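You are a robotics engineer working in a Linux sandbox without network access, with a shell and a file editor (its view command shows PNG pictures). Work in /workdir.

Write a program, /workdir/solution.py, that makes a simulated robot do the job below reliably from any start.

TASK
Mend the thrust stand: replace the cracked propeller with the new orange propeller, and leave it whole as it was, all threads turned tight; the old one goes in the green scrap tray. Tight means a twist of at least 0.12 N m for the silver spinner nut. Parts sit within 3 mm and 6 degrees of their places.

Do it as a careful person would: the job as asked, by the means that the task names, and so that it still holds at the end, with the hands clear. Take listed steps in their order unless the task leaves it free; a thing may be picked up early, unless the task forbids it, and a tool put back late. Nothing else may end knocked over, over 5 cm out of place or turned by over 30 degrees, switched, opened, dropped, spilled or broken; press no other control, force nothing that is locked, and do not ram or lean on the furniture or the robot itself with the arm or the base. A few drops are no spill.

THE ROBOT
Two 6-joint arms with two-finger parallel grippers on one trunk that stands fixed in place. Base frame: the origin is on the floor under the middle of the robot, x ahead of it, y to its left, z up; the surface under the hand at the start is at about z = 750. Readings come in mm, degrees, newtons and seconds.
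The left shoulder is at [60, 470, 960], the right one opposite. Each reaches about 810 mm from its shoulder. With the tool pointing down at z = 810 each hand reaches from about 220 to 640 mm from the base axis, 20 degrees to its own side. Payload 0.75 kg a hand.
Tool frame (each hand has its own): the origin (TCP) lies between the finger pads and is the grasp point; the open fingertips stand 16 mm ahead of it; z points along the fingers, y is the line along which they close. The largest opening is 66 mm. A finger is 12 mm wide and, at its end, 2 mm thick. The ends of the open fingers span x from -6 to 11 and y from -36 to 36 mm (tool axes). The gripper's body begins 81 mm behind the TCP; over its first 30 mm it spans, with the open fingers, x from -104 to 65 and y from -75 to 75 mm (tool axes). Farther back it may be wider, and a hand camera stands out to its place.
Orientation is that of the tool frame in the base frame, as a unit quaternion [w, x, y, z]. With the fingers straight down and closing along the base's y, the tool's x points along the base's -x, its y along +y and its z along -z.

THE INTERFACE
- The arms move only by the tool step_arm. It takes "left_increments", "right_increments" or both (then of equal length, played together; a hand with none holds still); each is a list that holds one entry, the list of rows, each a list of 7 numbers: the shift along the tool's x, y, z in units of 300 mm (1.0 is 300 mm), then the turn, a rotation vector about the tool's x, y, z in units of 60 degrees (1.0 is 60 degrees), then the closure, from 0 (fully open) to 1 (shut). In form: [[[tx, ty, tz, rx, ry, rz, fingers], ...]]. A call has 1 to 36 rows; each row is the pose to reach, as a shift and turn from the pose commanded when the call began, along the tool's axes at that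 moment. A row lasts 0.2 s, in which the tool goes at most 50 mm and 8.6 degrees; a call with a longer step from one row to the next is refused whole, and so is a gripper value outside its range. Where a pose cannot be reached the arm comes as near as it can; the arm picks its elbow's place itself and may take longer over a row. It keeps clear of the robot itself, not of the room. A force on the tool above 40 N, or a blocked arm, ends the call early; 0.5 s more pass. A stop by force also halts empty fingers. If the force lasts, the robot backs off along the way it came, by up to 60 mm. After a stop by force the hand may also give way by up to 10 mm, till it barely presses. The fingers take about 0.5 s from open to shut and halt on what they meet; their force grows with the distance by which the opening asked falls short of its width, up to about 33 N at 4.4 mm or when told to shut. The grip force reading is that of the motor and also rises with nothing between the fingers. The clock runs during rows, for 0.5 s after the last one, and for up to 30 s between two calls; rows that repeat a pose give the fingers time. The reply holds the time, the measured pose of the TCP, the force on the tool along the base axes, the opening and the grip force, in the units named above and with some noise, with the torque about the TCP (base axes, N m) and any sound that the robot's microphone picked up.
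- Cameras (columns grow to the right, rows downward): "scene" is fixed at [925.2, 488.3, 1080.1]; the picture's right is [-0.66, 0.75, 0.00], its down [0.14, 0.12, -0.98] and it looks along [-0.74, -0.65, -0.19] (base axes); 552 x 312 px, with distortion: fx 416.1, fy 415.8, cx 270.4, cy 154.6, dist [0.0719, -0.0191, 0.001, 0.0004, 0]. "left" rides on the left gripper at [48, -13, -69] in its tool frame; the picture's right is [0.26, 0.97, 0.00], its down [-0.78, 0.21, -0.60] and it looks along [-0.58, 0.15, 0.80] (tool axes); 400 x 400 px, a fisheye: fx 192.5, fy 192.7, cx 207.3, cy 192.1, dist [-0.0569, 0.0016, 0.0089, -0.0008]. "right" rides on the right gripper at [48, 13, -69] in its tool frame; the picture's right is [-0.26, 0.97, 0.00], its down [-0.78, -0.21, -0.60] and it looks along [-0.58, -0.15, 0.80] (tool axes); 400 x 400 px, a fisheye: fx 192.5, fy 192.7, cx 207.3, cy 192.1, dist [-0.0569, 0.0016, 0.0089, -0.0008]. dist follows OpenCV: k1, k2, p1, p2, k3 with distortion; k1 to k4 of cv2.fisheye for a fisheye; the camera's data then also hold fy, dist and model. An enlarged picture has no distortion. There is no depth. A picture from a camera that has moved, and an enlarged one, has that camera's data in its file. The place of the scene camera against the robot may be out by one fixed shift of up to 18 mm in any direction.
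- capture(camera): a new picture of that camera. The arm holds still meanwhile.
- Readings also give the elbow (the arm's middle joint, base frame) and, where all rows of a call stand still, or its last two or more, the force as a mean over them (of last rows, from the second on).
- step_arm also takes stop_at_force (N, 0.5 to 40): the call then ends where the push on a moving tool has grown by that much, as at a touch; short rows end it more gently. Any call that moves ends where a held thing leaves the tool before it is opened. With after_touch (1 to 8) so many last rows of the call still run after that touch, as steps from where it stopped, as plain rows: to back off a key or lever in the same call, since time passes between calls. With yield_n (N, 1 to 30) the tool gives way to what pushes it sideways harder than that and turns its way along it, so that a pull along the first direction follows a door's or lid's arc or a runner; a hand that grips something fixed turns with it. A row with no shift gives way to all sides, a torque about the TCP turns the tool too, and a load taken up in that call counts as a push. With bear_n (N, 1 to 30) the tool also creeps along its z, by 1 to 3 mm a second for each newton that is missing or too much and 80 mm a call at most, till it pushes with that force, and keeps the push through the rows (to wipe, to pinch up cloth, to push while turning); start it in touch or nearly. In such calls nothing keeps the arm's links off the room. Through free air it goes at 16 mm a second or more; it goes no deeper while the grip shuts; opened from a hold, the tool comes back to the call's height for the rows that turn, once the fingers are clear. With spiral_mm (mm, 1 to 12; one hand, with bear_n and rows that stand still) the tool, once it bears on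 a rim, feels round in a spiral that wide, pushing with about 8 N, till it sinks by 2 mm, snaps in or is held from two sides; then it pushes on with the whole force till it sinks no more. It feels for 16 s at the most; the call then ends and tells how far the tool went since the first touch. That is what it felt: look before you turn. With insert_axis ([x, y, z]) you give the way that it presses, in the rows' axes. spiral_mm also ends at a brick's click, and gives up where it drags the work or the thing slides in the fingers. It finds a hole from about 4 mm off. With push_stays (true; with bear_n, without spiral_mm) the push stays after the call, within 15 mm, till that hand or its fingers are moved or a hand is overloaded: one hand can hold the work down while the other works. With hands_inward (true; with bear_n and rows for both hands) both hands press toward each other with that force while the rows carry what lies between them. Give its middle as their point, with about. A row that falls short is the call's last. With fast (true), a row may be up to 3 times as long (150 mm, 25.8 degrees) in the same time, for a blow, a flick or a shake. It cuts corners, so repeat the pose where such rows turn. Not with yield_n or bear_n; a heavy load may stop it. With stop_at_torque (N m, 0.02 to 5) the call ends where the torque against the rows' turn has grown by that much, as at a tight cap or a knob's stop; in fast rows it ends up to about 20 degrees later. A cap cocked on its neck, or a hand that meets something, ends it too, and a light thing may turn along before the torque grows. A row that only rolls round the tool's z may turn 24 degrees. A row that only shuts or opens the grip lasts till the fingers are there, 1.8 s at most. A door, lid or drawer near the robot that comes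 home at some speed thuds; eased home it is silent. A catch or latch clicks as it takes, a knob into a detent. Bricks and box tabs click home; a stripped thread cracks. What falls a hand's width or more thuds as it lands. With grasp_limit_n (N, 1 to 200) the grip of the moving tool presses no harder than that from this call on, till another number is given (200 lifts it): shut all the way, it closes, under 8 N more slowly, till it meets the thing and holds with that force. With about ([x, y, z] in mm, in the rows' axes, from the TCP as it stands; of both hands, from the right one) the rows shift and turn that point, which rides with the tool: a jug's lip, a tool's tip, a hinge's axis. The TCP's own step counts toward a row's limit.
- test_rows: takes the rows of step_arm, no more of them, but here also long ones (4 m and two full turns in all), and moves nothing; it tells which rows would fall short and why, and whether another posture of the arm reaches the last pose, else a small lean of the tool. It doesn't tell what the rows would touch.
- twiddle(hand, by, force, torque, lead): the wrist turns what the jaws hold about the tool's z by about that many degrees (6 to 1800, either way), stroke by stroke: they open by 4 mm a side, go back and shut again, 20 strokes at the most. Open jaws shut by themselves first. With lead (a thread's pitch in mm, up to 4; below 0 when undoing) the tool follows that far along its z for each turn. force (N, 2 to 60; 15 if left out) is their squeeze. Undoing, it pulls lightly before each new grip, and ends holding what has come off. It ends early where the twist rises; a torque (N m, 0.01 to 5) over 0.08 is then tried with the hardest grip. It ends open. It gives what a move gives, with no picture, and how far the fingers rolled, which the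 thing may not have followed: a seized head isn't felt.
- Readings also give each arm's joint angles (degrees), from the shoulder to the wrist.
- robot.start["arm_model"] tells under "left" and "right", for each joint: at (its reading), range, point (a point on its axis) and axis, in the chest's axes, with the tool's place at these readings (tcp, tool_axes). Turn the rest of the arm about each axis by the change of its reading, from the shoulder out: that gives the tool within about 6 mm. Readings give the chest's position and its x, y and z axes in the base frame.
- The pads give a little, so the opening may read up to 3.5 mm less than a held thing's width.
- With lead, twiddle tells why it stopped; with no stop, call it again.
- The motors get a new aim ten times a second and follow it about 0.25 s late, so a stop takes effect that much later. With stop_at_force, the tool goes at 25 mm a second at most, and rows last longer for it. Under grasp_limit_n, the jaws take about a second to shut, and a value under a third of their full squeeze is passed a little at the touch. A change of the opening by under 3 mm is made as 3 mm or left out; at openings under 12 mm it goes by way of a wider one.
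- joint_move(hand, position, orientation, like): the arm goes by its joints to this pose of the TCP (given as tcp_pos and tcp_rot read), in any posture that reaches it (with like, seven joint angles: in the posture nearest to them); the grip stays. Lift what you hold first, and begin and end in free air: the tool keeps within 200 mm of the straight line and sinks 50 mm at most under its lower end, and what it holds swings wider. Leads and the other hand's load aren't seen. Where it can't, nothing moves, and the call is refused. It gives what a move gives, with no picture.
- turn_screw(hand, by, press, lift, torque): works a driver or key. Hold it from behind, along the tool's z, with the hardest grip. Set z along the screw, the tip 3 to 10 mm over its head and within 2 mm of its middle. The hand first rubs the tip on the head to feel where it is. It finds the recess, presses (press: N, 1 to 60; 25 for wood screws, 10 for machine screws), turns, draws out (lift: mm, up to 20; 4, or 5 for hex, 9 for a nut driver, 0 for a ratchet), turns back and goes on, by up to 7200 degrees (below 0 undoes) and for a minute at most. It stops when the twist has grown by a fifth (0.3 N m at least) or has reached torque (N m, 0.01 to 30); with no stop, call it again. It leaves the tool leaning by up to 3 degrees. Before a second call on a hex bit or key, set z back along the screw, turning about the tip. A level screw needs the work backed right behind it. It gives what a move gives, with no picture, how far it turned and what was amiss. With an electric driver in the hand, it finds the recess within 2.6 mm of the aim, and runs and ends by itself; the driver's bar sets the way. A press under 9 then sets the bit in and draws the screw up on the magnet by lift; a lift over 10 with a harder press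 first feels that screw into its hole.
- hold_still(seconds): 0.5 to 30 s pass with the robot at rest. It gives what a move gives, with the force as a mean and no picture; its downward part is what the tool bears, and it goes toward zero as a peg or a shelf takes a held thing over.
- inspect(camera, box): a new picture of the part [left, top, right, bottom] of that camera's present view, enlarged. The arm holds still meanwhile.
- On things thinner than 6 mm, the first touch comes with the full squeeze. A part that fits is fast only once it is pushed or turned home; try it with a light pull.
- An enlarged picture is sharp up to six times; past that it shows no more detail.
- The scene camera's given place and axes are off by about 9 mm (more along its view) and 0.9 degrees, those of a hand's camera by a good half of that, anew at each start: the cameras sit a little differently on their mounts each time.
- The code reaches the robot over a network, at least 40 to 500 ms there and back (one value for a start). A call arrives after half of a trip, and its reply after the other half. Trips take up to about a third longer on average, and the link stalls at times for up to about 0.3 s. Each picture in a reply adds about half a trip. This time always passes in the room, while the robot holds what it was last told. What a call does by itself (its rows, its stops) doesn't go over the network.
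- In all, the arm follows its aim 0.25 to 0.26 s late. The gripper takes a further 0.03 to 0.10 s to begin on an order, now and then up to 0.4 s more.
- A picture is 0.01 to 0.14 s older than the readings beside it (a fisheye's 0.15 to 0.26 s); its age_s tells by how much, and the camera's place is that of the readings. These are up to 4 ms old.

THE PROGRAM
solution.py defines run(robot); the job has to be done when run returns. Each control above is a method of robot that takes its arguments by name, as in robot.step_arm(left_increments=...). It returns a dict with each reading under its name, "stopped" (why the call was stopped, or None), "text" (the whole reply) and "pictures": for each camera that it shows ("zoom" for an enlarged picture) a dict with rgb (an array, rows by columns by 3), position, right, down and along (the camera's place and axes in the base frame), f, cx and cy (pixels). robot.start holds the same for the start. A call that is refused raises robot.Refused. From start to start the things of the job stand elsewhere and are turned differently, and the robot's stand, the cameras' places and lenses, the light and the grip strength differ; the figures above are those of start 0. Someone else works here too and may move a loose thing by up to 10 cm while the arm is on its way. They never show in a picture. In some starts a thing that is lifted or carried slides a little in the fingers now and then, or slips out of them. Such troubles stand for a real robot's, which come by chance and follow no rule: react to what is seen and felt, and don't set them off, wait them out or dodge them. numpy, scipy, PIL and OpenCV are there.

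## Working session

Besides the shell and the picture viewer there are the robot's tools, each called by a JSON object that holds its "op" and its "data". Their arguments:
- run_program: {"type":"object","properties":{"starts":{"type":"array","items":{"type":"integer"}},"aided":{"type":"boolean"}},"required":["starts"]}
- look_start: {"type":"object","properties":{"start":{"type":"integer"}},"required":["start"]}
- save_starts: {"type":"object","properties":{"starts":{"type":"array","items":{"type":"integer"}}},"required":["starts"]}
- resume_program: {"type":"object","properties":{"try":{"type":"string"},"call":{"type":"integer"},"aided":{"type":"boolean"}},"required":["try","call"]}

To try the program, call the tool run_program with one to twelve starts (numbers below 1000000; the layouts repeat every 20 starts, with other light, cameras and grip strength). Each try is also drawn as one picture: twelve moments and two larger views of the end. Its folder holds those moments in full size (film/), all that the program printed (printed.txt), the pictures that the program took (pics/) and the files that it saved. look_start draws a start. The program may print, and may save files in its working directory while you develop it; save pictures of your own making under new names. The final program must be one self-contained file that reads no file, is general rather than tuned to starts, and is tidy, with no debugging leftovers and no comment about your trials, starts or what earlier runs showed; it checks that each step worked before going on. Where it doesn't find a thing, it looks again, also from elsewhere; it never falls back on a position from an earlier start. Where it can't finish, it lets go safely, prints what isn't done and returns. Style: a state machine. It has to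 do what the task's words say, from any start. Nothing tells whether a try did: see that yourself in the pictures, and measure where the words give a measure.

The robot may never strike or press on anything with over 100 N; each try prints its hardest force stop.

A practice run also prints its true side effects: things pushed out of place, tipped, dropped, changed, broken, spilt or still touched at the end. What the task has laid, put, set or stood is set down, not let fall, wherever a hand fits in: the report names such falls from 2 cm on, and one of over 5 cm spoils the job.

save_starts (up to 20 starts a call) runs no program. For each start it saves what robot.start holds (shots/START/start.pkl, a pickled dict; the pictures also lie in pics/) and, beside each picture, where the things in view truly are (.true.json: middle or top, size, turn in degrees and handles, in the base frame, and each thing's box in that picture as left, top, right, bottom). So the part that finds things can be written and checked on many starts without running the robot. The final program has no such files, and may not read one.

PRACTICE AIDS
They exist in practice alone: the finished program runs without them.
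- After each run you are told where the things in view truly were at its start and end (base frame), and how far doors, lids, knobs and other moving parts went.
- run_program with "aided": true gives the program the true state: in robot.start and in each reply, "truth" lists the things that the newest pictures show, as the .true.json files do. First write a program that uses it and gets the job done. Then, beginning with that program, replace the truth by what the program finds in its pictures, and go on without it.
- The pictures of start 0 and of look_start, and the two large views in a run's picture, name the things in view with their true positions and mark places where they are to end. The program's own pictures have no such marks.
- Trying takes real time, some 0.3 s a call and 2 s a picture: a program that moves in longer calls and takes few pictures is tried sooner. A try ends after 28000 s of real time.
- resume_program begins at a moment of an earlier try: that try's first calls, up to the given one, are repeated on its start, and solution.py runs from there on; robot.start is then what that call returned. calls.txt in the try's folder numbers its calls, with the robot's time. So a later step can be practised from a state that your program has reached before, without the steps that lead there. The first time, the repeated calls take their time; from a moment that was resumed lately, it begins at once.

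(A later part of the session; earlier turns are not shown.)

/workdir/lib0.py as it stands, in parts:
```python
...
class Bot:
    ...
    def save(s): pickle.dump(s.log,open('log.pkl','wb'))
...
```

```bash
cd /workdir && cat src/e_bench.py
```

```text
# ---------------------------------------------------------------- what is where

ALL_ROUND = range(0, 360, 15)


class Part:
    """A part, its place (stand, peg, bench, tray, hand or lost) and its pose.

    On the stand and in a hand the pose is in their frame, elsewhere in the base frame.
    """

    def __init__(self, name, kind, place, pose):
        self.name, self.kind, self.place, self.pose = name, kind, place, pose
        self.footprint = (BLADE_SPAN, 11) if kind == "propeller" else (12, 12)
        self.yaws = (0, 180) if kind == "propeller" else ALL_ROUND

    def turned_all_ways(self, pose):
        return [pose @ turn(Z * yaw) for yaw in self.yaws]


def tilt_of(pose):
    return lean_of(pose[:3, 2])


def level(pose, z):
    """The upright pose at this height that has the same place and heading."""
    return shift(pose[0, 3], pose[1, 3], z) @ turn(Z * heading(pose[:3, 0]))


def spot_of(kind, pose):
    """The level pose on which a part rests."""
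    return pose @ inverse(tilted(kind, tilt_of(pose)))


def within(pose, half, point):
    """Whether a point lies over a level box."""
    return (np.abs(apply(inverse(pose), point)[:2]) < half).all()


def lies_in_tray(tray, propeller):
    tips = apply(inverse(tray) @ propeller, [-BLADE_SPAN * X, BLADE_SPAN * X])
    return (np.abs(tips[:, :2]) < np.add(TRAY_HALF, (2, -4))).all() and tips[:, 2].max() < TRAY_FLOOR + 10


def box_corners(pose, half, top):
    return apply(pose, [(x * half[0], y * half[1], z) for x in (-1, 1) for y in (-1, 1) for z in (0, top)])


def surroundings(kind, pose, radius):
    """The corners of the space that a part takes up if it is up to radius from this pose."""
    corners = box_corners(pose, (10, 10), HEIGHT[kind])
    return np.vstack([corners + (x, y, 0) for x in (-radius, radius) for y in (-radius, radius)])


def distances(pose):
    """A pose in the camera's frame, and the same somewhat nearer and farther."""
    return [shift(*pose[:3, 3] * share) @ pose for share in np.linspace(-0.09, 0.09, 7)]


def fit_part(view, kind, pose, radius, tilt=0.5):
    """The best fit of a part within radius of a pose, if enough of its edges show. A propeller may lean."""
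    shape, expected = OUTLINES[kind], inverse(view.pose) @ pose
    pixels = radius * view.focal[0] / length(expected[:3, 3])
    poses = [near @ turn((*lean, 0)) for near in distances(expected) for lean in grid(tilt * 1.5, 8.0)]
    starts = search(view, poses, shape, max(pixels, 8), max(pixels / 20, 2), 6)
    fits = [fit(view, start, shape, (10, 10, 10, tilt, tilt, 0.01), (8, 6, 4, 3, 3)) for start in [*starts, expected]]
    seen, share, count = max(fits, key=lambda result: result[1] * (result[2] > 25))
    note("fit_part", kind, tilt, share, count, untwist(inverse(expected) @ seen))
    if share > SHARE_NEEDED[kind] and count > 25:
        return view.pose @ seen
    return fit_part(view, kind, pose, radius, 12) if kind == "propeller" and tilt < 12 else None


def fit_resting(view, kind, spots, radius, tilts, yaws, share_needed):
    """The best fit of a part that rests within radius of one of these level poses, at one of the tilts and yaws."""
    to_view, fits = inverse(view.pose), []
    scan = scanner(view, int(radius * view.focal[0] / length(spots[0][:3, 3] - view.pose[:3, 3])))
    for tilt in tilts:
        shape = placed_shape(tilted(kind, tilt), kind)
        poses = [spot @ shift(z=z) @ turn(Z * yaw) for spot in spots for z in (-7, 0, 7)
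                 for yaw in (yaws if tilt else (0,))]
        scans = [scan(to_view @ pose, shape) for pose in poses]
        for index in np.argsort([-score for score, _ in scans])[:5]:
            middle = apply(poses[index], Z * 10)
            slid = view.on_level(view.pixels(middle) + scans[index][1], middle[2])[0] - middle
            pose, share, count = fit(view, to_view @ shift(*slid) @ poses[index], shape,
                                     (10, 10, 1.5, 0.1, 0.1, 10 if tilt else 0.01), (6, 4, 3, 3, 2))
            fits.append((share * (count > 25), view.pose @ pose, tilt))
    share, spot, tilt = max(fits, key=lambda result: result[0])
    note("fit_resting", kind, share, tilt, untwist(spot), keep=(view, kind, spots, radius, tilts))
    return level(spot, spot[2, 3]) @ tilted(kind, tilt) if share > share_needed else None


class Bench:
    """Keeps track of the things by the hand cameras."""

    def __init__(self):
        self.stand = self.tray = self.peg = None
        self.nut = Part("spinner nut", "nut", "stand", seated("nut"))
        self.washer = Part("thrust washer", "washer", "stand", seated("washer"))
        self.old = Part("cracked propeller", "propeller", "stand", None)
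        self.new = Part("new propeller", "propeller", "peg", None)
        self.parts = (self.nut, self.washer, self.old, self.new)
        self.far = np.inf
        self.cluttered = []

    def pose_of(self, part):
        return self.stand @ part.pose if part.place == "stand" else part.pose

    def obstacles(self, but):
        """The things that a hand has to keep clear of, as boxes (pose, half sizes, height)."""
        boxes = [(self.stand, PLATE_HALF, PLATE_TOP), (self.stand, (20, 50), 82), (self.stand, (12, 12), 135),
                 (self.peg, PEG_HALF, PEG_SEAT - 3), (shift(z=BENCH_Z), (TRUNK_FRONT, 900), 150),
                 (shift(self.far + 335, 0, BENCH_Z), (300, 900), 210)]
        for side in (-1, 1):
            boxes += [(self.tray @ shift(x=side * TRAY_HALF[0]), (3, TRAY_HALF[1]), TRAY_RIM),
                      (self.tray @ shift(y=side * TRAY_HALF[1]), (TRAY_HALF[0], 3), TRAY_RIM)]
        boxes += [(self.pose_of(part), part.footprint, HEIGHT[part.kind]) for part in self.parts
                  if part is not but and part.place not in ("hand", "lost")]
        return boxes + [(shift(*point), (15, 15), 30) for point in self.cluttered]

    def see_stand(self, arm, glimpse=False):
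        """Fit the stand to a picture. Its tilt and height correct the arm; the rest places the stand.

        With glimpse it is enough that the little that shows of it is still in its place.
        """
        shape = stand_shape({part.kind: part.pose for part in self.parts if part.place == "stand"})
        points = np.vstack([box_corners(self.stand, PLATE_HALF, PLATE_TOP), apply(self.stand, [Z * 130])])
        for roughly in (False, True) if arm.oriented else (True,):
            view = arm.look(points, 25 if roughly else 8)
            expected = inverse(view.pose) @ self.stand
            if roughly:
                poses = [pose @ turn(Z * yaw) for pose in distances(expected) for yaw in (-6, -3, 0, 3, 6)]
                pose = search(view, poses, plate_outline, 60, 3)[0]
                pose = fit(view, pose, plate_outline, (10, 10, 10, 5, 5, 5), (8, 6, 4, 3))[0]
                tilts = [shift(z=PLATE_TOP) @ turn((*tilt, 0)) @ shift(z=-PLATE_TOP) for tilt in grid(4, 0.4)]
                pose = pick(view, pose, tilts, shape, 1.5)
                pose, share, count = fit(view, pose, shape, (10, 10, 10, 5, 5, 5), (4, 3, 2, 2))
            else:
                pose = search(view, [expected @ turn(Z * yaw) for yaw in (-3, 0, 3)], shape, 24, 2)[0]
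                pose, share, count = fit(view, pose, shape, (10, 10, 3, 1, 1, 5), (6, 4, 3, 2, 2))
            seen = view.pose @ pose
            stand = level(seen @ shift(z=SHAFT_TOP), BENCH_Z)
            note("see_stand", arm.side, roughly, share, count, "tilt", turn_of(seen)[:2], "z", seen[2, 3], "moved", difference(stand, self.stand)[[0, 1, 5]])
            if share > 0.6 and count > 55 and lean_of(seen[:3, 2]) < (3 if arm.oriented else 10):
                arm.learn_errors(stand @ inverse(pose))
                self.stand, arm.oriented = stand, True
                return True
            if glimpse and share > 0.7 and count > 20 and length(difference(stand, self.stand)[:2]) < 5:
                return True
        return False

    def place_stand(self, arm, pose):
        """Correct the arm that has just seen the stand, so that it sees it at this pose."""
        arm.learn_errors(pose @ inverse(self.stand) @ arm.pose @ arm.mount)
        self.stand = pose

    def floor_under(self, point):
        """The height at which a loose part rests at a point."""
        for pose, half, top in ((self.stand, PLATE_HALF, PLATE_TOP), (self.tray, TRAY_HALF, TRAY_FLOOR)):
            if within(pose, half, point):
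                return BENCH_Z + top
        return BENCH_Z

    def identify(self, arm, part, spot):
        """A part's pose, if it rests in any way near a level pose."""
        view, kind = arm.look(surroundings(part.kind, spot, 22), 2), part.kind
        if kind == "propeller":
            seen = fit_part(view, kind, spot, 20)
        else:
            floors = sorted({self.floor_under(point) for point in box_corners(spot, (12, 12), 0)})
            seen = fit_resting(view, kind, [level(spot, floor) for floor in floors], 22, RESTING_TILTS[kind],
                               range(0, 360, 12), 0.69)
        if seen is None:
            return None
        eye, found = view.pose[:3, 3], (seen if kind == "propeller" else spot_of(kind, seen))[:3, 3]
        floor = BENCH_Z + PEG_SEAT if part.place == "peg" else self.floor_under(found)
        if abs(floor - found[2]) > (25 if kind == "propeller" else 14):
            return None
        seen = shift(*(found - eye) * (floor - found[2]) / (found[2] - eye[2])) @ seen
        if kind == "propeller":
            return level(along_blades(arm.look(), seen), floor)
        if kind == "washer" and tilt_of(seen) > 1:
            blue = coloured(view, apply(seen, Z * WAIST[kind]) + square(5, 1.0), blueness)[0]
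            return seen if blue.mean() > 0.4 else None
        return seen

    def see_part(self, arm, part, radius):
        """Fit a part that is near its known place. Off the stand, a small miss in height corrects the arm."""
        pose, kind = self.pose_of(part), part.kind
        view, tilt, spot = arm.look(surroundings(kind, pose, radius), 2), tilt_of(pose), spot_of(kind, pose)
        if tilt > 1:
            seen = fit_resting(view, kind, [spot], radius, [tilt], range(-24, 25, 8), 0.5)
        else:
            seen = fit_part(view, kind, pose, radius)
        if seen is None:
            return None
        if kind == "propeller":
            seen = along_blades(arm.look(), seen)
        if part.place != "stand":
            found = seen @ inverse(tilted(kind, tilt))
            z = spot[2, 3] if abs(found[2, 3] - spot[2, 3]) < 9 else found[2, 3]
            arm.learn_errors(shift(z=z - found[2, 3]) @ view.pose)
            part.pose = level(found, z) @ tilted(kind, tilt)
        return seen

    def see_held(self, arm):
        """Fit the part in the fingers; it is expected to lean as it did when they shut on it."""
        part = arm.held
        if not arm.grips(part.kind):
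            return False
        expected = arm.pose @ frame(arm.gripped[:3, :3], part.pose[:3, 3])
        view = arm.look(surroundings(part.kind, expected, 6), 2)
        view.screens = view.screens[:1]
        seen = fit_part(view, part.kind, expected, 8, 1.5)
        if seen is None:
            return False
        if part.kind == "propeller":
            whole = arm.look()
            whole.screens = whole.screens[:1]
            seen = along_blades(whole, seen)
        part.pose = inverse(arm.pose) @ seen
        note("held", part.pose[:3, 3], "slid", untwist(inverse(arm.gripped) @ part.pose))
        return True


# ---------------------------------------------------------------- how to hold a hand
# A hold is the hand's pose in the frame of a part that the ends of its fingers grip.

TRAVEL_Z = BENCH_Z + 166
PART_OPENING, TIGHT_OPENING = 44.0, 33.0
LEANS = (0, 5, 10, 15, 20, 25, 30, 35, 40)
TIPPING_LEAN = 37.0
HAND = np.array([corner for side in (-1, 1) for rise in (0, 20, 45, 70)
                 for corner in (finger_corners(TIGHT_OPENING, side, rise)[k] for k in (0, 4))]
                + [(x, y, -81) for x in np.linspace(-104, 65, 7) for y in np.linspace(-75, 75, 7)]
                + [(x, y, -52) for x in (30, 70) for y in (-35, 0, 35)])


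def pointing(bearing, lean):
    """Fingers down, with the camera's side of the hand toward a bearing and the hand leaning that way."""
    return turn(Z * (bearing - 180)) @ DOWN @ turn(Y * -lean)


def top_hold(kind, bearing, lean=0):
    """A hold from above. The nut lies on the axis that the wrist rolls about."""
    height, off_axis = (6.0, 0.0) if kind == "nut" else (4.8, TIP_X)
    return shift(z=height + 4 * np.sin(np.radians(lean))) @ pointing(bearing, lean) @ shift(-off_axis, 0, 3 - TIP_Z)


def side_hold(kind, lean, roll):
    """A hold on a tilted part's waist, with the hand that many degrees off the part's axis."""
    return shift(z=WAIST[kind]) @ pointing(180, lean) @ turn(Z * roll) @ shift(-TIP_X, 0, 3.5 - TIP_Z)


def low_hold(kind, tilt, bearing, lean):
    """A hold from above that reaches so far down that the fingers may close on a tilted part from any side."""
    middle = shift((HEIGHT[kind] / 2 - WAIST[kind]) * np.sin(np.radians(tilt)), 0, RADIUS[kind])
    hand = pointing(bearing, lean) @ shift(-TIP_X, 0, RADIUS[kind] - 3.5 - TIP_Z)
    return inverse(tilted(kind, tilt)) @ middle @ hand


def tilted_holds(kind, tilt):
    """The groups of holds on a tilted part. Those come first from which it can be set more nearly upright."""
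    return ([[side_hold(kind, tilt - lean, roll) for roll in (0, 180)]
             for lean in np.linspace(TIPPING_LEAN, -TIPPING_LEAN, 9)]
            + [[low_hold(kind, tilt, bearing, lean) for bearing in ALL_ROUND] for lean in (0, 18, -18, 34, -34)])


def resting(kind, hold):
    """How a part is put down from a hold: upright, or as near upright as the hand can lean, or on its side."""
    lean = lean_of(-hold[:3, 2])
    if lean < 45:
        return np.eye(4)
    return tilted(kind, lean - TIPPING_LEAN if lean < 85 else 90) @ turn(Z * -heading(hold[:3, 2]))


def clearance(points, boxes):
    """How near sets of points (sets x points x 3) come to any of the boxes."""
    nearest = np.inf
    for pose, half, top in boxes:
        local = apply(inverse(pose), points)
        outside = np.concatenate([np.abs(local[..., :2]) - half, local[..., 2:] - top], -1)
        nearest = np.minimum(nearest, length(np.maximum(outside, 0)).min(-1))
    return nearest


def room_for(hands, boxes):
    """How near a hand with its fingers at the tight opening comes to any of the boxes, at each of several poses."""
    return clearance(HAND @ hands[:, :3, :3].transpose(0, 2, 1) + hands[:, None, :3, 3], boxes)


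def awkwardness(arm, hands, boxes):
    """What each of several poses of a hand costs, by wrist, reach and room; infinite where it won't do."""
    hands = np.array(hands)
    roll = np.abs(wrapped(heading(hands[:, :3, 0].T) - heading((arm.chain.shoulder - hands[:, :3, 3]).T)))
    reach, bend, room = arm.spare_reach(shift(z=40) @ hands), arm.chain.wrist_bend(hands), room_for(hands, boxes)
    costs = roll / 10 + np.maximum(20 - reach, 0) + 2 * np.maximum(28 - room, 0) + np.maximum(35 - bend, 0)
    return np.where((roll < 100) & (reach > 6) & (room > 1) & (bend > 15) & (bend < 95), costs, np.inf)


def within_reach(arm, pose):
    """The pose, drawn toward the shoulder as far as the arm needs."""
    toward = turn(Z * arm.shoulder_bearing(pose[:3, 3]))[:3, 0]
    poses = np.array([shift(*toward * drawn) @ pose for drawn in range(400)])
    return poses[np.argmax(arm.spare_reach(poses) > 4)]


def viewpoint(arm, point, distance, across=None):
    """The most upright pose in which the hand's camera is that far over a point, clear of the fingers.

    With across, the fingers close along that heading.
    """
    bearing = arm.shoulder_bearing(point)
    roll = 0 if across is None else wrapped(bearing - across - 90, 180)
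    from_point = turn(Z * roll) @ shift(*(distance * (0.1 * X - Z) - arm.mount[:3, 3]))
    poses = [shift(*point) @ pointing(bearing, lean) @ from_point for lean in LEANS]
    return within_reach(arm, next((pose for pose in poses if arm.spare_reach(pose) > 10), poses[-1]))


def raised(arm, pose):
    """The pose, lifted till the fingers pass over all that is on the stand."""
    return within_reach(arm, shift(z=TRAVEL_Z - pose[2, 3]) @ pose)
```

```bash
cd /workdir && cut -c1-110 runs/041_start214/calls.txt | head -60; wc -l runs/041_start214/calls.txt; ls runs/041_start214/pics | grep png | tr '\n' ' '; sed -n 310,376p src/f_job.py
```

```text
1 1.2 s step_arm
2 1.3 s inspect
3 2.7 s step_arm
4 2.8 s inspect
5 5.5 s step_arm
6 8.2 s step_arm
7 8.3 s capture
8 11.9 s step_arm
9 15.3 s step_arm
10 15.4 s capture
11 17.6 s step_arm
12 17.7 s capture
13 17.9 s capture
14 19.7 s step_arm
15 19.8 s capture
16 20.0 s capture
17 23.4 s step_arm
18 26.8 s step_arm
19 26.9 s capture
20 27.1 s capture
21 28.8 s step_arm
22 28.9 s capture
23 32.7 s step_arm
24 35.8 s step_arm
25 35.8 s capture
26 39.1 s step_arm
27 42.0 s step_arm
28 42.1 s capture
29 45.2 s step_arm
30 48.6 s step_arm
31 48.8 s capture
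32 51.3 s step_arm
33 51.4 s capture
34 51.6 s capture
35 53.4 s step_arm
36 53.5 s capture
37 53.7 s capture
38 56.1 s step_arm
39 56.1 s capture
40 58.5 s step_arm
41 58.6 s capture
42 58.9 s capture
43 61.4 s step_arm
44 64.4 s step_arm
45 64.5 s capture
46 66.6 s step_arm
47 66.7 s capture
48 67.0 s capture
49 70.5 s step_arm
50 74.1 s step_arm
51 74.2 s capture
52 74.5 s inspect
53 75.1 s inspect
54 75.3 s capture
55 79.1 s step_arm
56 82.9 s step_arm
57 83.0 s capture
58 83.2 s inspect
59 83.9 s inspect
60 87.9 s step_arm
590 runs/041_start214/calls.txt
000_left.png 000_right.png 000_scene.png 002_zoom.png 004_zoom.png 008_right.png 012_left.png 015_left.png 016_left.png 018_left.png 019_left.png 023_right.png 024_right.png 027_right.png 031_left.png 035_right.png 039_left.png 041_left.png 042_left.png 044_left.png 045_left.png 048_left.png 050_left.png 051_left.png 056_right.png 058_right.png 059_right.png 063_left.png 064_zoom.png 065_zoom.png 066_left.png 070_right.png 071_zoom.png 072_zoom.png 076_left.png 077_zoom.png 078_zoom.png 081_left.png 086_right.png 091_left.png 096_right.png 101_left.png 102_zoom.png 103_left.png 109_zoom.png 113_zoom.png 123_zoom.png 130_zoom.png 140_zoom.png 148_zoom.png 155_zoom.png 162_zoom.png 172_zoom.png 185_zoom.png 187_zoom.png 195_zoom.png 201_zoom.png 205_zoom.png 207_zoom.png 221_zoom.png 227_zoom.png 229_zoom.png 236_zoom.png 247_zoom.png 251_zoom.png 254_zoom.png 266_zoom.png 273_zoom.png 275_zoom.png 278_zoom.png 279_right.png 292_zoom.png 295_right.png 297_right.png 302_zoom.png 303_right.png 314_zoom.png 315_right.png 319_zoom.png 320_right.png 322_right.png 324_right.png 327_zoom.png 328_left.png 331_zoom.png 332_left.png 334_zoom.png 335_left.png 342_zoom.png 343_left.png 352_zoom.png 353_zoom.png 354_left.png 357_zoom.png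 358_zoom.png 359_left.png 380_zoom.png 381_zoom.png 382_left.png 415_zoom.png 416_zoom.png 417_left.png 420_left.png 421_zoom.png 422_zoom.png 423_left.png 425_zoom.png 429_zoom.png 431_zoom.png 435_zoom.png 445_zoom.png 446_zoom.png 449_zoom.png 450_zoom.png 466_zoom.png 467_zoom.png 478_zoom.png 479_zoom.png 501_zoom.png 502_zoom.png 505_zoom.png 509_zoom.png 511_zoom.png 515_zoom.png 525_zoom.png 526_zoom.png 529_zoom.png 530_zoom.png 545_zoom.png 546_zoom.png 550_zoom.png 560_zoom.png 568_zoom.png 575_zoom.png 582_zoom.png 587_zoom.png 598_zoom.png 604_zoom.png 613_zoom.png 625_zoom.png 626_zoom.png 628_left.png 629_zoom.png 630_zoom.png 631_left.png 634_zoom.png 635_right.png 638_right.png 640_right.png     def put_down(self, arm, place, goal):
        """Lower the held part till it bears on the bench or the tray's floor, and let go."""
        part = arm.held
        arm.move(shift(z=35) @ goal @ inverse(part.pose), pace=20.0)
        self.bench.see_held(arm)
        hand = goal @ inverse(part.pose)
        arm.move(shift(z=12) @ hand, pace=10.0)
        if arm.slide(-36) or arm.miss(hand)[2] < -10:
            raise Mishap(f"the {part.name} does not come down on the {place}")
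        self.let_go(arm, place, level(arm.pose @ part.pose, self.bench.floor_under(goal[:3, 3])))
        arm.move(shift(z=35) @ arm.pose, pace=12.0)
        if tilt_of(goal) > 1 or self.bench.see_part(arm, part, 10) is None:
            self.find_part(part)

    def park(self, arm):
        """Put the held part on a spot of the bench that is seen to be free."""
        if arm is None:
            raise Mishap("a part can't be lifted")
        part = arm.held
        for _ in range(6):
            cost, goal = self.parking(arm, part, inverse(part.pose))
            if cost == np.inf:
                break
            spot = level_point(goal[:3, 3])
            self.travel(arm, shift(z=110) @ goal @ inverse(part.pose))
            busy = clutter(arm.look(box_corners(shift(*spot), (30, 30), 0), 2), spot)
            note("clutter", busy, spot - self.bench.stand[:3, 3])
            if busy < 0.3:
                return self.put_down(arm, "bench", goal)
            self.bench.cluttered.append(spot)
        raise Mishap(f"there is no room for the {part.name}")

    def set_aside(self, part):
        """Take a part and park it. Tells whether it came up."""
        arm = self.fetch(part)
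        if arm:
            self.park(arm)
        return arm is not None

    def take_off(self, part):
        """Take a part off the stand and park it. If it has fallen, it may lie till it is needed or in the way."""
        if part.place in ("stand", "hand"):
            return self.set_aside(part)
        with suppress(Mishap):
            self.find_part(part)
        return True

    def make_room(self, pose, half):
        """Set the nut and the washer aside if they have fallen within a level box."""
        for part in (self.bench.nut, self.bench.washer):
            if not self.holder() and part.place == "bench" and within(pose, half, part.pose[:3, 3]):
                self.set_aside(part)

    def feel_for_shaft(self, arm, seat):
        """Lower the held part onto the shaft's tip, at the likeliest place not yet ruled out, till it slides home."""
        bench, part, depth = self.bench, arm.held, SHAFT_TOP - seat[2, 3]
        tip, drift, touches = SHAFT_TOP * Z, np.zeros(2), []

        def over_tip(gap, aim=(0, 0)):
            return bench.stand @ shift(*aim, max(tip[2], SHAFT_TOP) - seat[2, 3] + gap) @ seat @ inverse(part.pose)

        def slide_to(gap, **options):
            """Tells whether the part got that far over the tip, and where it stopped."""
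            freely = arm.slide(tip[2] + gap - self.on_stand(arm)[2, 3], **options)
            return freely, apply(inverse(bench.stand) @ arm.stopped_at, part.pose[:3, 3])

        self.travel(arm, over_tip(30) @ shift(y=-25 * np.sign(arm.mount[1, 3])))
```

View /workdir/runs/041_start214/film.png

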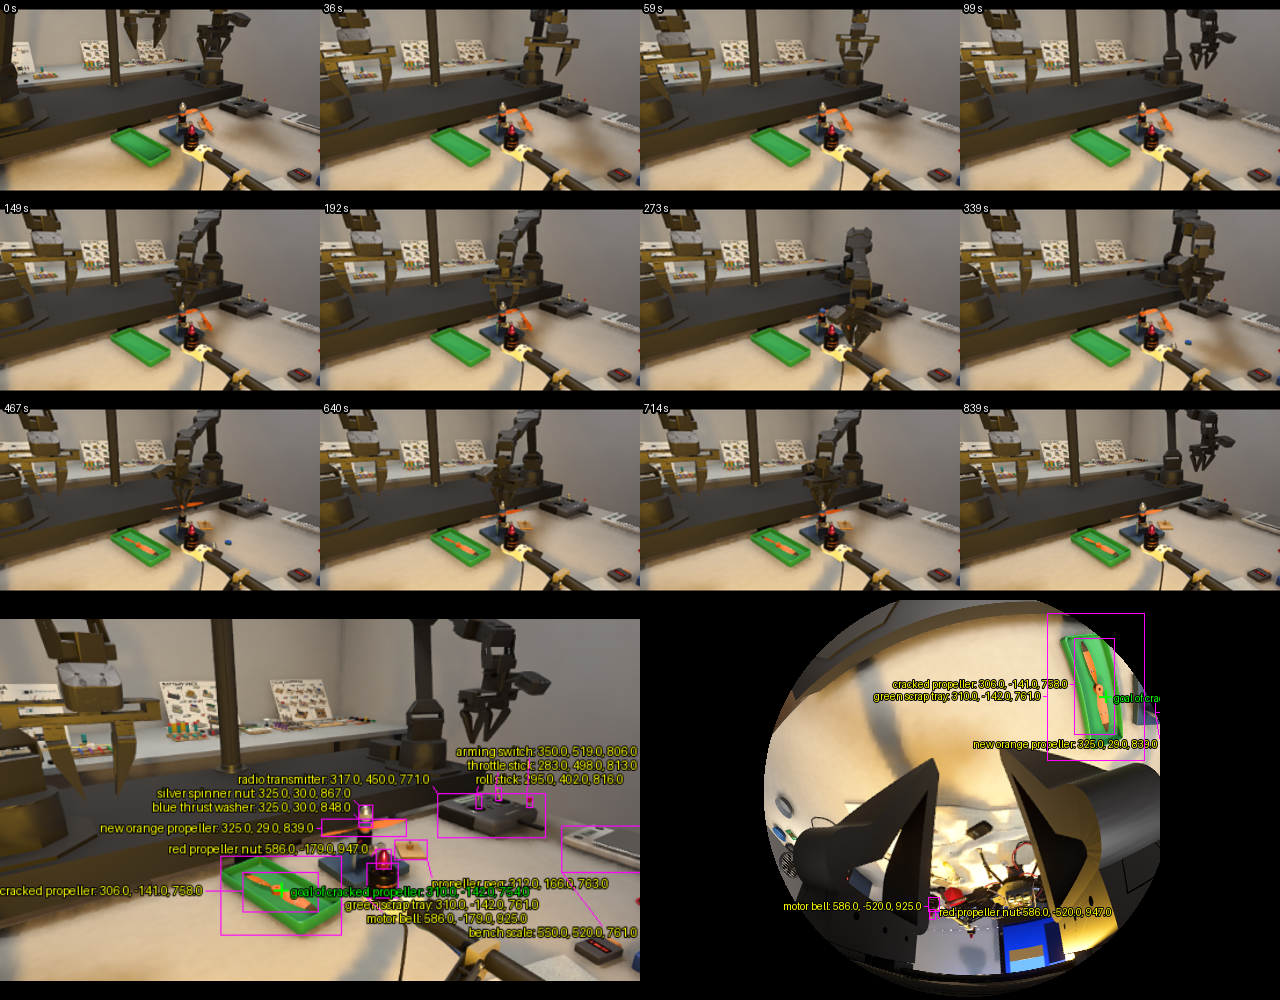

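```bash
cd /workdir && python3 -c "
from PIL import Image, ImageDraw
names='012_left 015_left 016_left 018_left 019_left 023_right 024_right 027_right 031_left 035_right 039_left 041_left 042_left 044_left 045_left 048_left 050_left 051_left 056_right 058_right 059_right 063_left 064_zoom 065_zoom 066_left'.split()
W=300
im=Image.new('RGB',(W*5,W*5))
for i,n in enumerate(names):
    p=Image.open(f'runs/041_start214/pics/{n}.png').convert('RGB').resize((W,W))
    ImageDraw.Draw(p).text((4,4),n,fill=(255,255,0))
    im.paste(p,(W*(i%5),W*(i//5)))
im.save('tmp/m214.png')
"
```

```text
(no output)
```

View /workdir/tmp/m214.png

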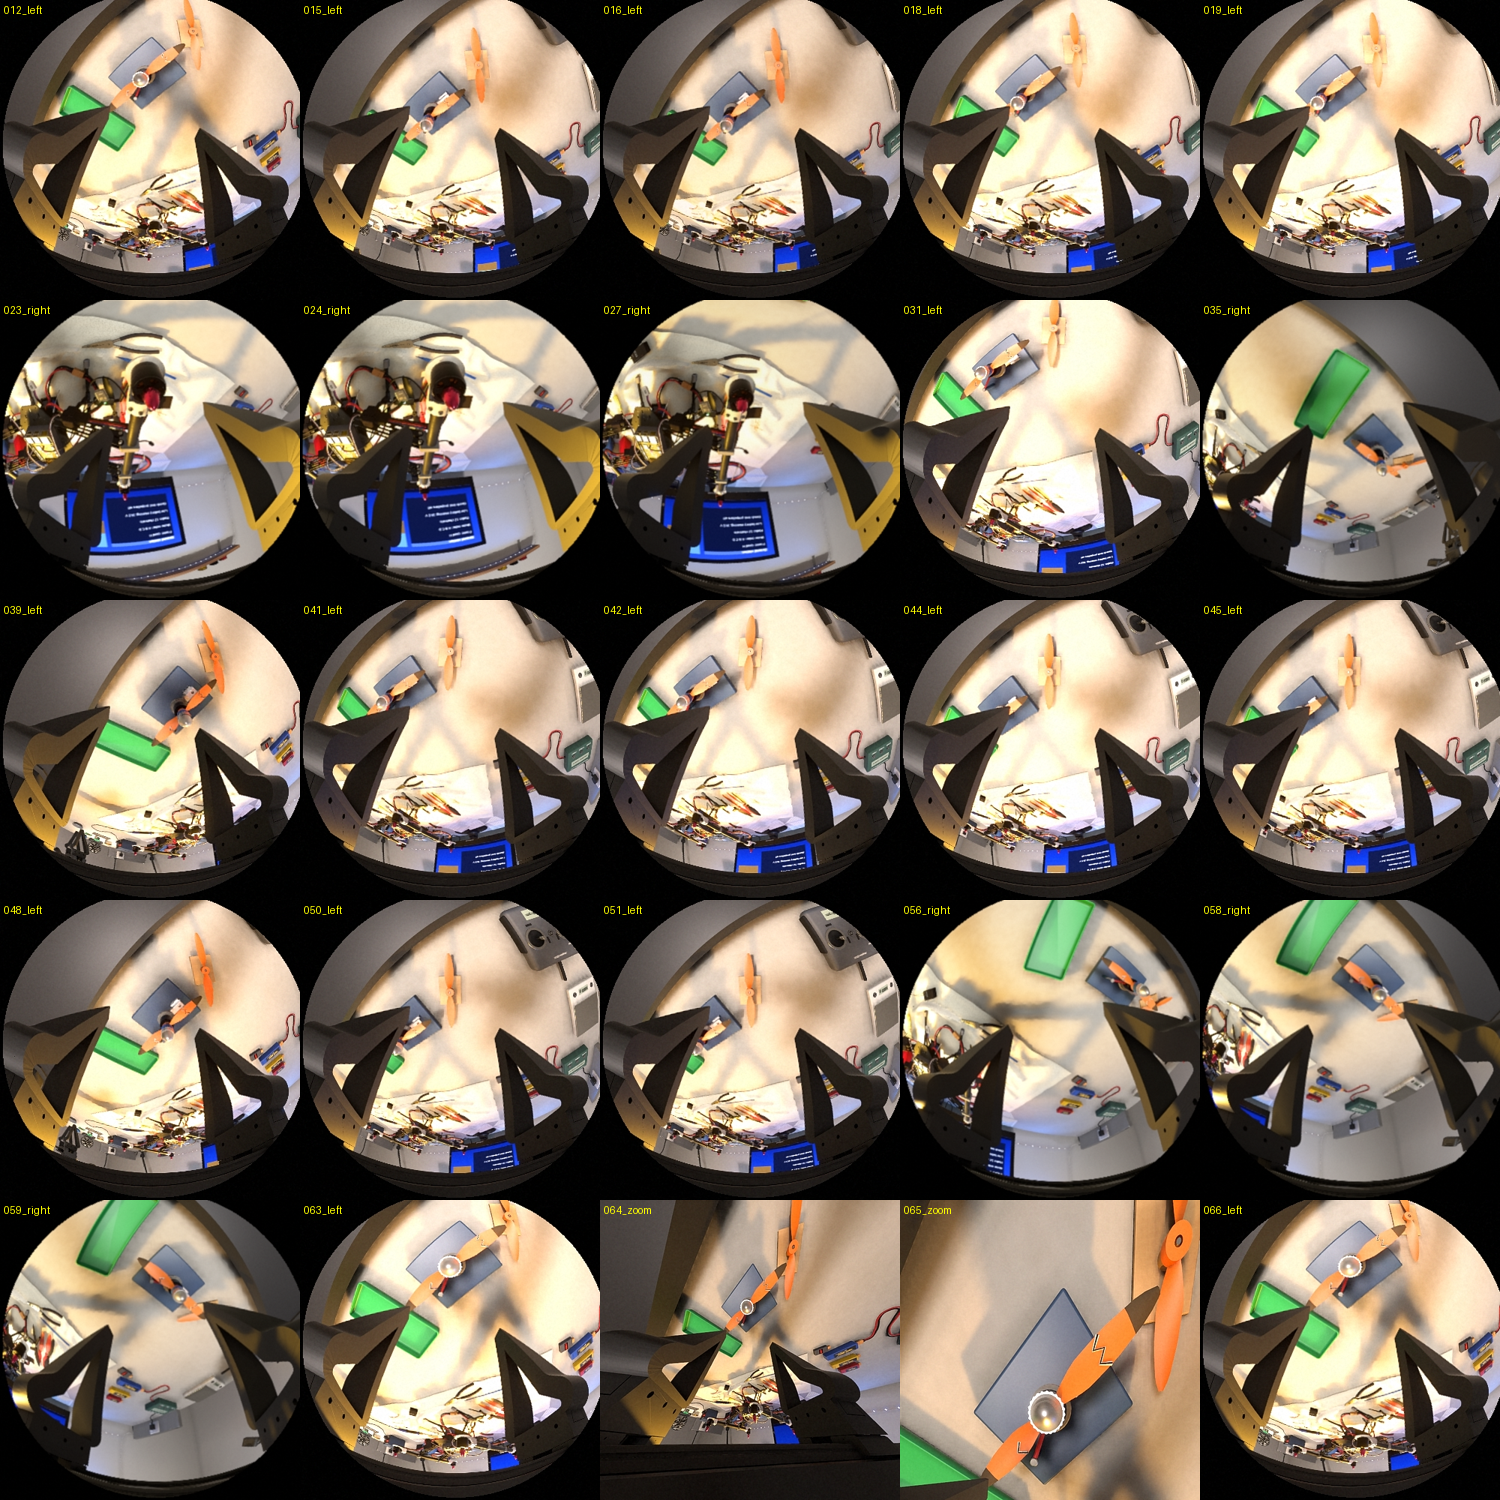

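```bash
cd /workdir && cat src/b_view.py
```

```text
# ---------------------------------------------------------------- pictures

class View:
    """A picture, its lens and the camera's pose."""

    def __init__(self, picture):
        self.rgb = np.asarray(picture["rgb"], np.float32)
        self.size = np.array(self.rgb.shape[1::-1])
        self.focal = np.array([picture["f"], picture.get("fy", picture["f"])])
        self.centre = np.array([picture["cx"], picture["cy"]])
        self.lens = picture.get("model")
        self.dist = np.array(picture.get("dist", np.zeros(5)), float)
        self.pose = from_axes([picture[k] for k in ("right", "down", "along")], picture["position"])
        self.screens = []
        self.blurred = {}

    def project(self, points):
        """The pixels of points that are given in the camera's frame."""
        points = np.asarray(points, float)
        flat, depth, k = points[..., :2], points[..., 2], self.dist
        if self.lens == "fisheye":
            angle = np.arctan2(length(flat), depth)
            flat = unit(flat) * (angle * np.polyval([*k[::-1], 1], angle ** 2))[..., None]
        else:
            flat = flat / np.maximum(depth, 1e-3)[..., None]
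            r2 = np.minimum(length(flat) ** 2, 2)
            flat = flat * np.polyval([k[4], k[1], k[0], 1], r2)[..., None]
        return self.centre + self.focal * flat

    def pixels(self, points):
        return self.project(apply(inverse(self.pose), points))

    def rays(self, pixels):
        """The directions in which these pixels look, in the camera's frame."""
        pixels = np.asarray(pixels, float).reshape(-1, 1, 2)
        flat = (pixels - self.centre) / self.focal
        if self.lens == "fisheye":
            angles = np.linspace(0, 1.5, 200)
            angle = np.interp(length(flat), angles * np.polyval([*self.dist[::-1], 1], angles ** 2), angles)
            return np.c_[unit(flat[:, 0]) * np.sin(angle), np.cos(angle)]
        flat = cv2.undistortPoints(flat, np.eye(3), self.dist)
        return unit(np.c_[flat[:, 0], np.ones(len(flat))])

    def on_level(self, pixels, z):
        """Where the pixels' rays meet the level z."""
        rays = self.rays(pixels) @ self.pose[:3, :3].T
        return self.pose[:3, 3] + rays * ((z - self.pose[2, 3]) / np.minimum(rays[:, 2:], -1e-3))

    def shows(self, points):
        """Which points (camera's frame) lie in the picture and behind no screen."""
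        pixels = self.project(points)
        seen = (pixels > 2).all(-1) & (pixels < self.size - 3).all(-1) & (points[..., 2] > 0.25 * length(points))
        for screen in self.screens:
            seen &= ~screen(points)
        return seen

    def slopes(self, blur):
        """How the colours' logarithms change over blur pixels, to the right and downward."""
        if blur not in self.blurred:
            smooth = cv2.GaussianBlur(np.log(self.rgb + 25), (0, 0), 0.8 * blur)
            self.blurred[blur] = [cv2.Sobel(smooth, -1, *order) * blur / 8 for order in ((1, 0), (0, 1))]
        return self.blurred[blur]

    def sample(self, image, pixels):
        maps = np.moveaxis(np.clip(pixels, -1e4, 1e4), -1, 0).astype(np.float32, order="C")
        return cv2.remap(image, maps[0], maps[1], cv2.INTER_LINEAR, borderMode=cv2.BORDER_REPLICATE)


# ---------------------------------------------------------------- fitting shapes to edges
# An outline is an array with a row for each point on a shape's edges: the point,
# the edge's direction, the outward direction, and a tint: the mix of red, green
# and blue that rises outward across the edge (all zero if it may go either way).

ANY = (0, 0, 0)
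DARK = (0.58, 0.58, 0.58)
BLUISH = (0.95, 0.2, -0.25)
BLUE = (0.8, 0, -0.6)


def edge(points, along, outward, tint=ANY):
    return np.hstack(np.broadcast_arrays(points, unit(along), unit(outward), np.array(tint, float)))


def line(start, end, outward, tint, count):
    start, end = np.array(start, float), np.array(end, float)
    return edge(np.linspace(start, end, count + 2)[1:-1], end - start, outward, tint)


def circle(radius, z, tint=ANY, count=48):
    angles = np.linspace(0, 2 * np.pi, count, endpoint=False)
    outward = np.c_[np.cos(angles), np.sin(angles), 0 * angles]
    return edge(radius * outward + z * Z, np.cross(Z, outward), outward, tint)


def arc(eye, radius, z, near, tint=ANY, count=48):
    """The part of an upright cylinder's rim that faces the eye, or the rest of it."""
    rim = circle(radius, z, tint, count)
    return rim[(rim[:, 6:9] @ eye > radius) == near]


def flanks(eye, radius, foot, top, tint=ANY):
    """The two straight sides of an upright cylinder's silhouette."""
    away = length(eye[:2])
    if away <= radius * 1.05:
        return np.zeros((0, 12))
    sides = [turn(Z * (heading(eye) + sign * np.degrees(np.arccos(radius / away))))[:3, 0] for sign in (-1, 1)]
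    return np.vstack([line(radius * s + foot * Z, radius * s + top * Z, s, tint, int(top - foot) // 3 + 1)
                      for s in sides])


def drum(eye, radius, foot, top, tint=ANY, count=48):
    """The silhouette of an upright cylinder."""
    return np.vstack([arc(eye, radius, top, eye[2] < top, tint, count), flanks(eye, radius, foot, top, tint),
                      arc(eye, radius, foot, eye[2] > foot, tint, count)])


def slab(eye, half, foot, top, rounding, tint, mirrors):
    """The level edges in the silhouette of a box with rounded edges, seen from above.

    A side face that is seen at a grazing angle mirrors the bench, so its edge is left out.
    """
    edges = []
    for out, along, reach, span in ((X, Y, half[0], half[1]), (Y, X, half[1], half[0])):
        for sign in (-1, 1):
            grazing = (sign * out @ eye - reach) / (eye[2] - top)
            below = grazing > 0.015
            if below and grazing < mirrors:
                continue
            middle = sign * out * (reach - rounding) + Z * (foot + rounding if below else top - rounding)
            normal = unit(np.cross(along, middle - eye))
            normal *= np.sign(sign * normal @ out)
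            ends = [middle + rounding * normal + end * (span - rounding) * along for end in (-1, 1)]
            edges.append(line(*ends, normal, tint, 24))
    return np.vstack(edges)


def behind_drums(eye, points, drums):
    """Which points are hidden by upright cylinders (radius, foot, top) on the z axis."""
    sight = eye - points
    closest = -(points[:, :2] * sight[:, :2]).sum(1) / np.maximum(length(sight[:, :2]) ** 2, 1e-9)
    hidden = np.zeros(len(points), bool)
    for radius, foot, top in drums:
        low, high = np.sort([np.clip((z - points[:, 2]) / sight[:, 2], 0, 1) for z in (foot, top)], axis=0)
        nearest = points[:, :2] + np.clip(closest, low, high)[:, None] * sight[:, :2]
        hidden |= (high > low + 1e-6) & (length(nearest) < radius - 0.15)
    return hidden


def edge_pixels(view, pose, outline):
    """The pixels of an outline, and its tangents and outward normals in the picture."""
    pixels, ahead, outside = (view.project(apply(pose, outline[:, :3] + step))
                              for step in (0, 0.2 * outline[:, 3:6], 0.2 * outline[:, 6:9]))
    tangents = unit(ahead - pixels)
    normals = tangents[:, ::-1] * (1, -1)
    return pixels, tangents, normals * np.sign(((outside - pixels) * normals).sum(1))[:, None]


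def contrast(slopes, tints):
    """How strongly colour slopes (points x samples x 3) look like the expected edges."""
    signed = np.einsum("psc,pc->ps", slopes, tints)
    return np.where(tints.any(1)[:, None], signed, length(slopes))


def find_edges(view, pose, outline, reach):
    """The picture's edges within reach pixels of an outline: places, normals and weights."""
    pixels, tangents, normals = edge_pixels(view, pose, outline)
    offsets = np.arange(-reach - 2.5, reach + 2.6, 0.5)
    across = pixels[:, None] + offsets[:, None] * normals[:, None]
    colours = sum(view.sample(view.rgb, across + k * tangents[:, None]) for k in (-1, 0, 1)) / 3
    strength = contrast(colours[:, 4:] - colours[:, :-4] + colours[:, 3:-1] - colours[:, 1:-3], outline[:, 9:])
    before, middle, after, offsets = strength[:, :-2], strength[:, 1:-1], strength[:, 2:], offsets[3:-3]
    peaks = np.where((middle >= before) & (middle > after) & (middle > 8), middle, 0)
    best = np.arange(len(pixels)), np.argmax(peaks * np.exp(-(offsets / reach) ** 2), axis=1)
    bend = np.minimum(before[best] - 2 * middle[best] + after[best], -1e-6)
    offset = offsets[best[1]] + np.clip(0.25 * (before[best] - after[best]) / bend, -0.5, 0.5)
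    return pixels + offset[:, None] * normals, normals, np.minimum(peaks[best] / 35, 1)


def visible_outline(view, pose, shape):
    outline = shape(inverse(pose)[:3, 3])
    return outline[view.shows(apply(pose, outline[:, :3]))] if len(outline) else outline


def fit(view, pose, shape, leeway, reaches=(6, 4, 3, 2, 2), expected=None):
    """Refine a shape's pose in the camera's frame.

    shape(eye) gives the outline as seen from a place in the shape's frame. leeway is
    how far the pose may well lie from the expected one, along and about its own axes.
    Gives the pose, and the share and the number of the outline's points that lie on an edge.
    """
    expected = pose if expected is None else expected
    state = untwist(inverse(expected) @ pose)
    on_edge = np.zeros(1, bool)
    for reach in reaches:
        outline = visible_outline(view, expected @ twist(state), shape)
        if len(outline) < 8:
            return pose, 0.0, 0
        found, normals, weights = find_edges(view, expected @ twist(state), outline, reach)
        stiffness = (0.25 * reach / np.asarray(leeway, float)) ** 2

        def misses(six):
            return ((view.project(apply(expected @ twist(six), outline[:, :3])) - found) * normals).sum(1)

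        miss, slope = jacobian(misses, state)
        for _ in range(5):
            trust = weights / (1 + (miss / (0.3 * reach)) ** 2) ** 2
            step = -np.linalg.solve(slope.T @ (slope * trust[:, None]) + np.diag(stiffness),
                                    slope.T @ (trust * miss) + stiffness * state)
            state, miss = state + step, miss + slope @ step
        on_edge = (np.abs(miss) < 1) & (weights > 0)
    return expected @ twist(state), on_edge.mean(), int(on_edge.sum())


def edge_scores(view, outline, pixels, normals, blur):
    """How well an outline lies on edges at each of several placings (points x placings x 2)."""
    across = sum(view.sample(slope, pixels) * normals[:, k, None, None] for k, slope in enumerate(view.slopes(blur)))
    return np.clip(contrast(across, outline[:, 9:]), -0.03, 0.12).mean(0)


def search(view, poses, shape, radius, step, count=1):
    """The best few of several poses (camera's frame), each slid over the picture by up to radius pixels."""
    slides, placings = grid(radius, step), []
    for pose in poses:
        outline = visible_outline(view, pose, shape)
        if len(outline) >= 8:
            pixels, _, normals = edge_pixels(view, pose, outline)
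            scores = edge_scores(view, outline, pixels[:, None] + slides, normals, step)
            placings.append((scores.max(), pose, apply(pose, outline[:, :3]), pixels + slides[scores.argmax()]))
    best = sorted(placings, key=lambda placing: -placing[0])[:count]
    return [shift(*least_squares(lambda s: (view.project(points + s) - pixels).ravel(), np.zeros(3)).x) @ pose
            for _, pose, points, pixels in best] or poses[:count]


def scanner(view, radius):
    """Gives scan(pose, shape), which slides a shape over the picture by up to radius pixels.

    It tells how well the shape lies at best along edges that run its own way, however faint, and that slide.
    """
    right, down = view.slopes(2)
    across = [length(right * np.cos(angle) + down * np.sin(angle)) for angle in np.radians(range(0, 180, 15))]
    clear = [np.maximum(across[k] - 1.5 * across[k - 6], 0).astype(np.float32) for k in range(12)]
    maps = [np.pad(cv2.dilate(strength / (strength + 0.03), np.ones((3, 3))), radius) for strength in clear]

    def scan(pose, shape):
        outline = visible_outline(view, pose, shape)
        if len(outline) < 25:
            return 0.0, np.zeros(2)
        pixels, _, normals = edge_pixels(view, pose, outline)
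        marks = np.round(np.c_[pixels, heading(normals.T) / 15]).astype(int)
        marks = marks[np.unique(pixels // 4, axis=0, return_index=True)[1]]
        scores = sum(maps[k % 12][y:y + 2 * radius + 1:2, x:x + 2 * radius + 1:2] for x, y, k in marks) / len(marks)
        return scores.max(), 2 * np.array(np.unravel_index(scores.argmax(), scores.shape)[::-1]) - radius
    return scan


def pick(view, pose, changes, shape, blur):
    """The best of several small changes to a pose, given in the shape's frame."""
    outline = visible_outline(view, pose, shape)
    if len(outline) < 8:
        return pose
    pixels = view.project(np.stack([apply(pose @ change, outline[:, :3]) for change in changes], 1))
    return pose @ changes[edge_scores(view, outline, pixels, edge_pixels(view, pose, outline)[2], blur).argmax()]
```

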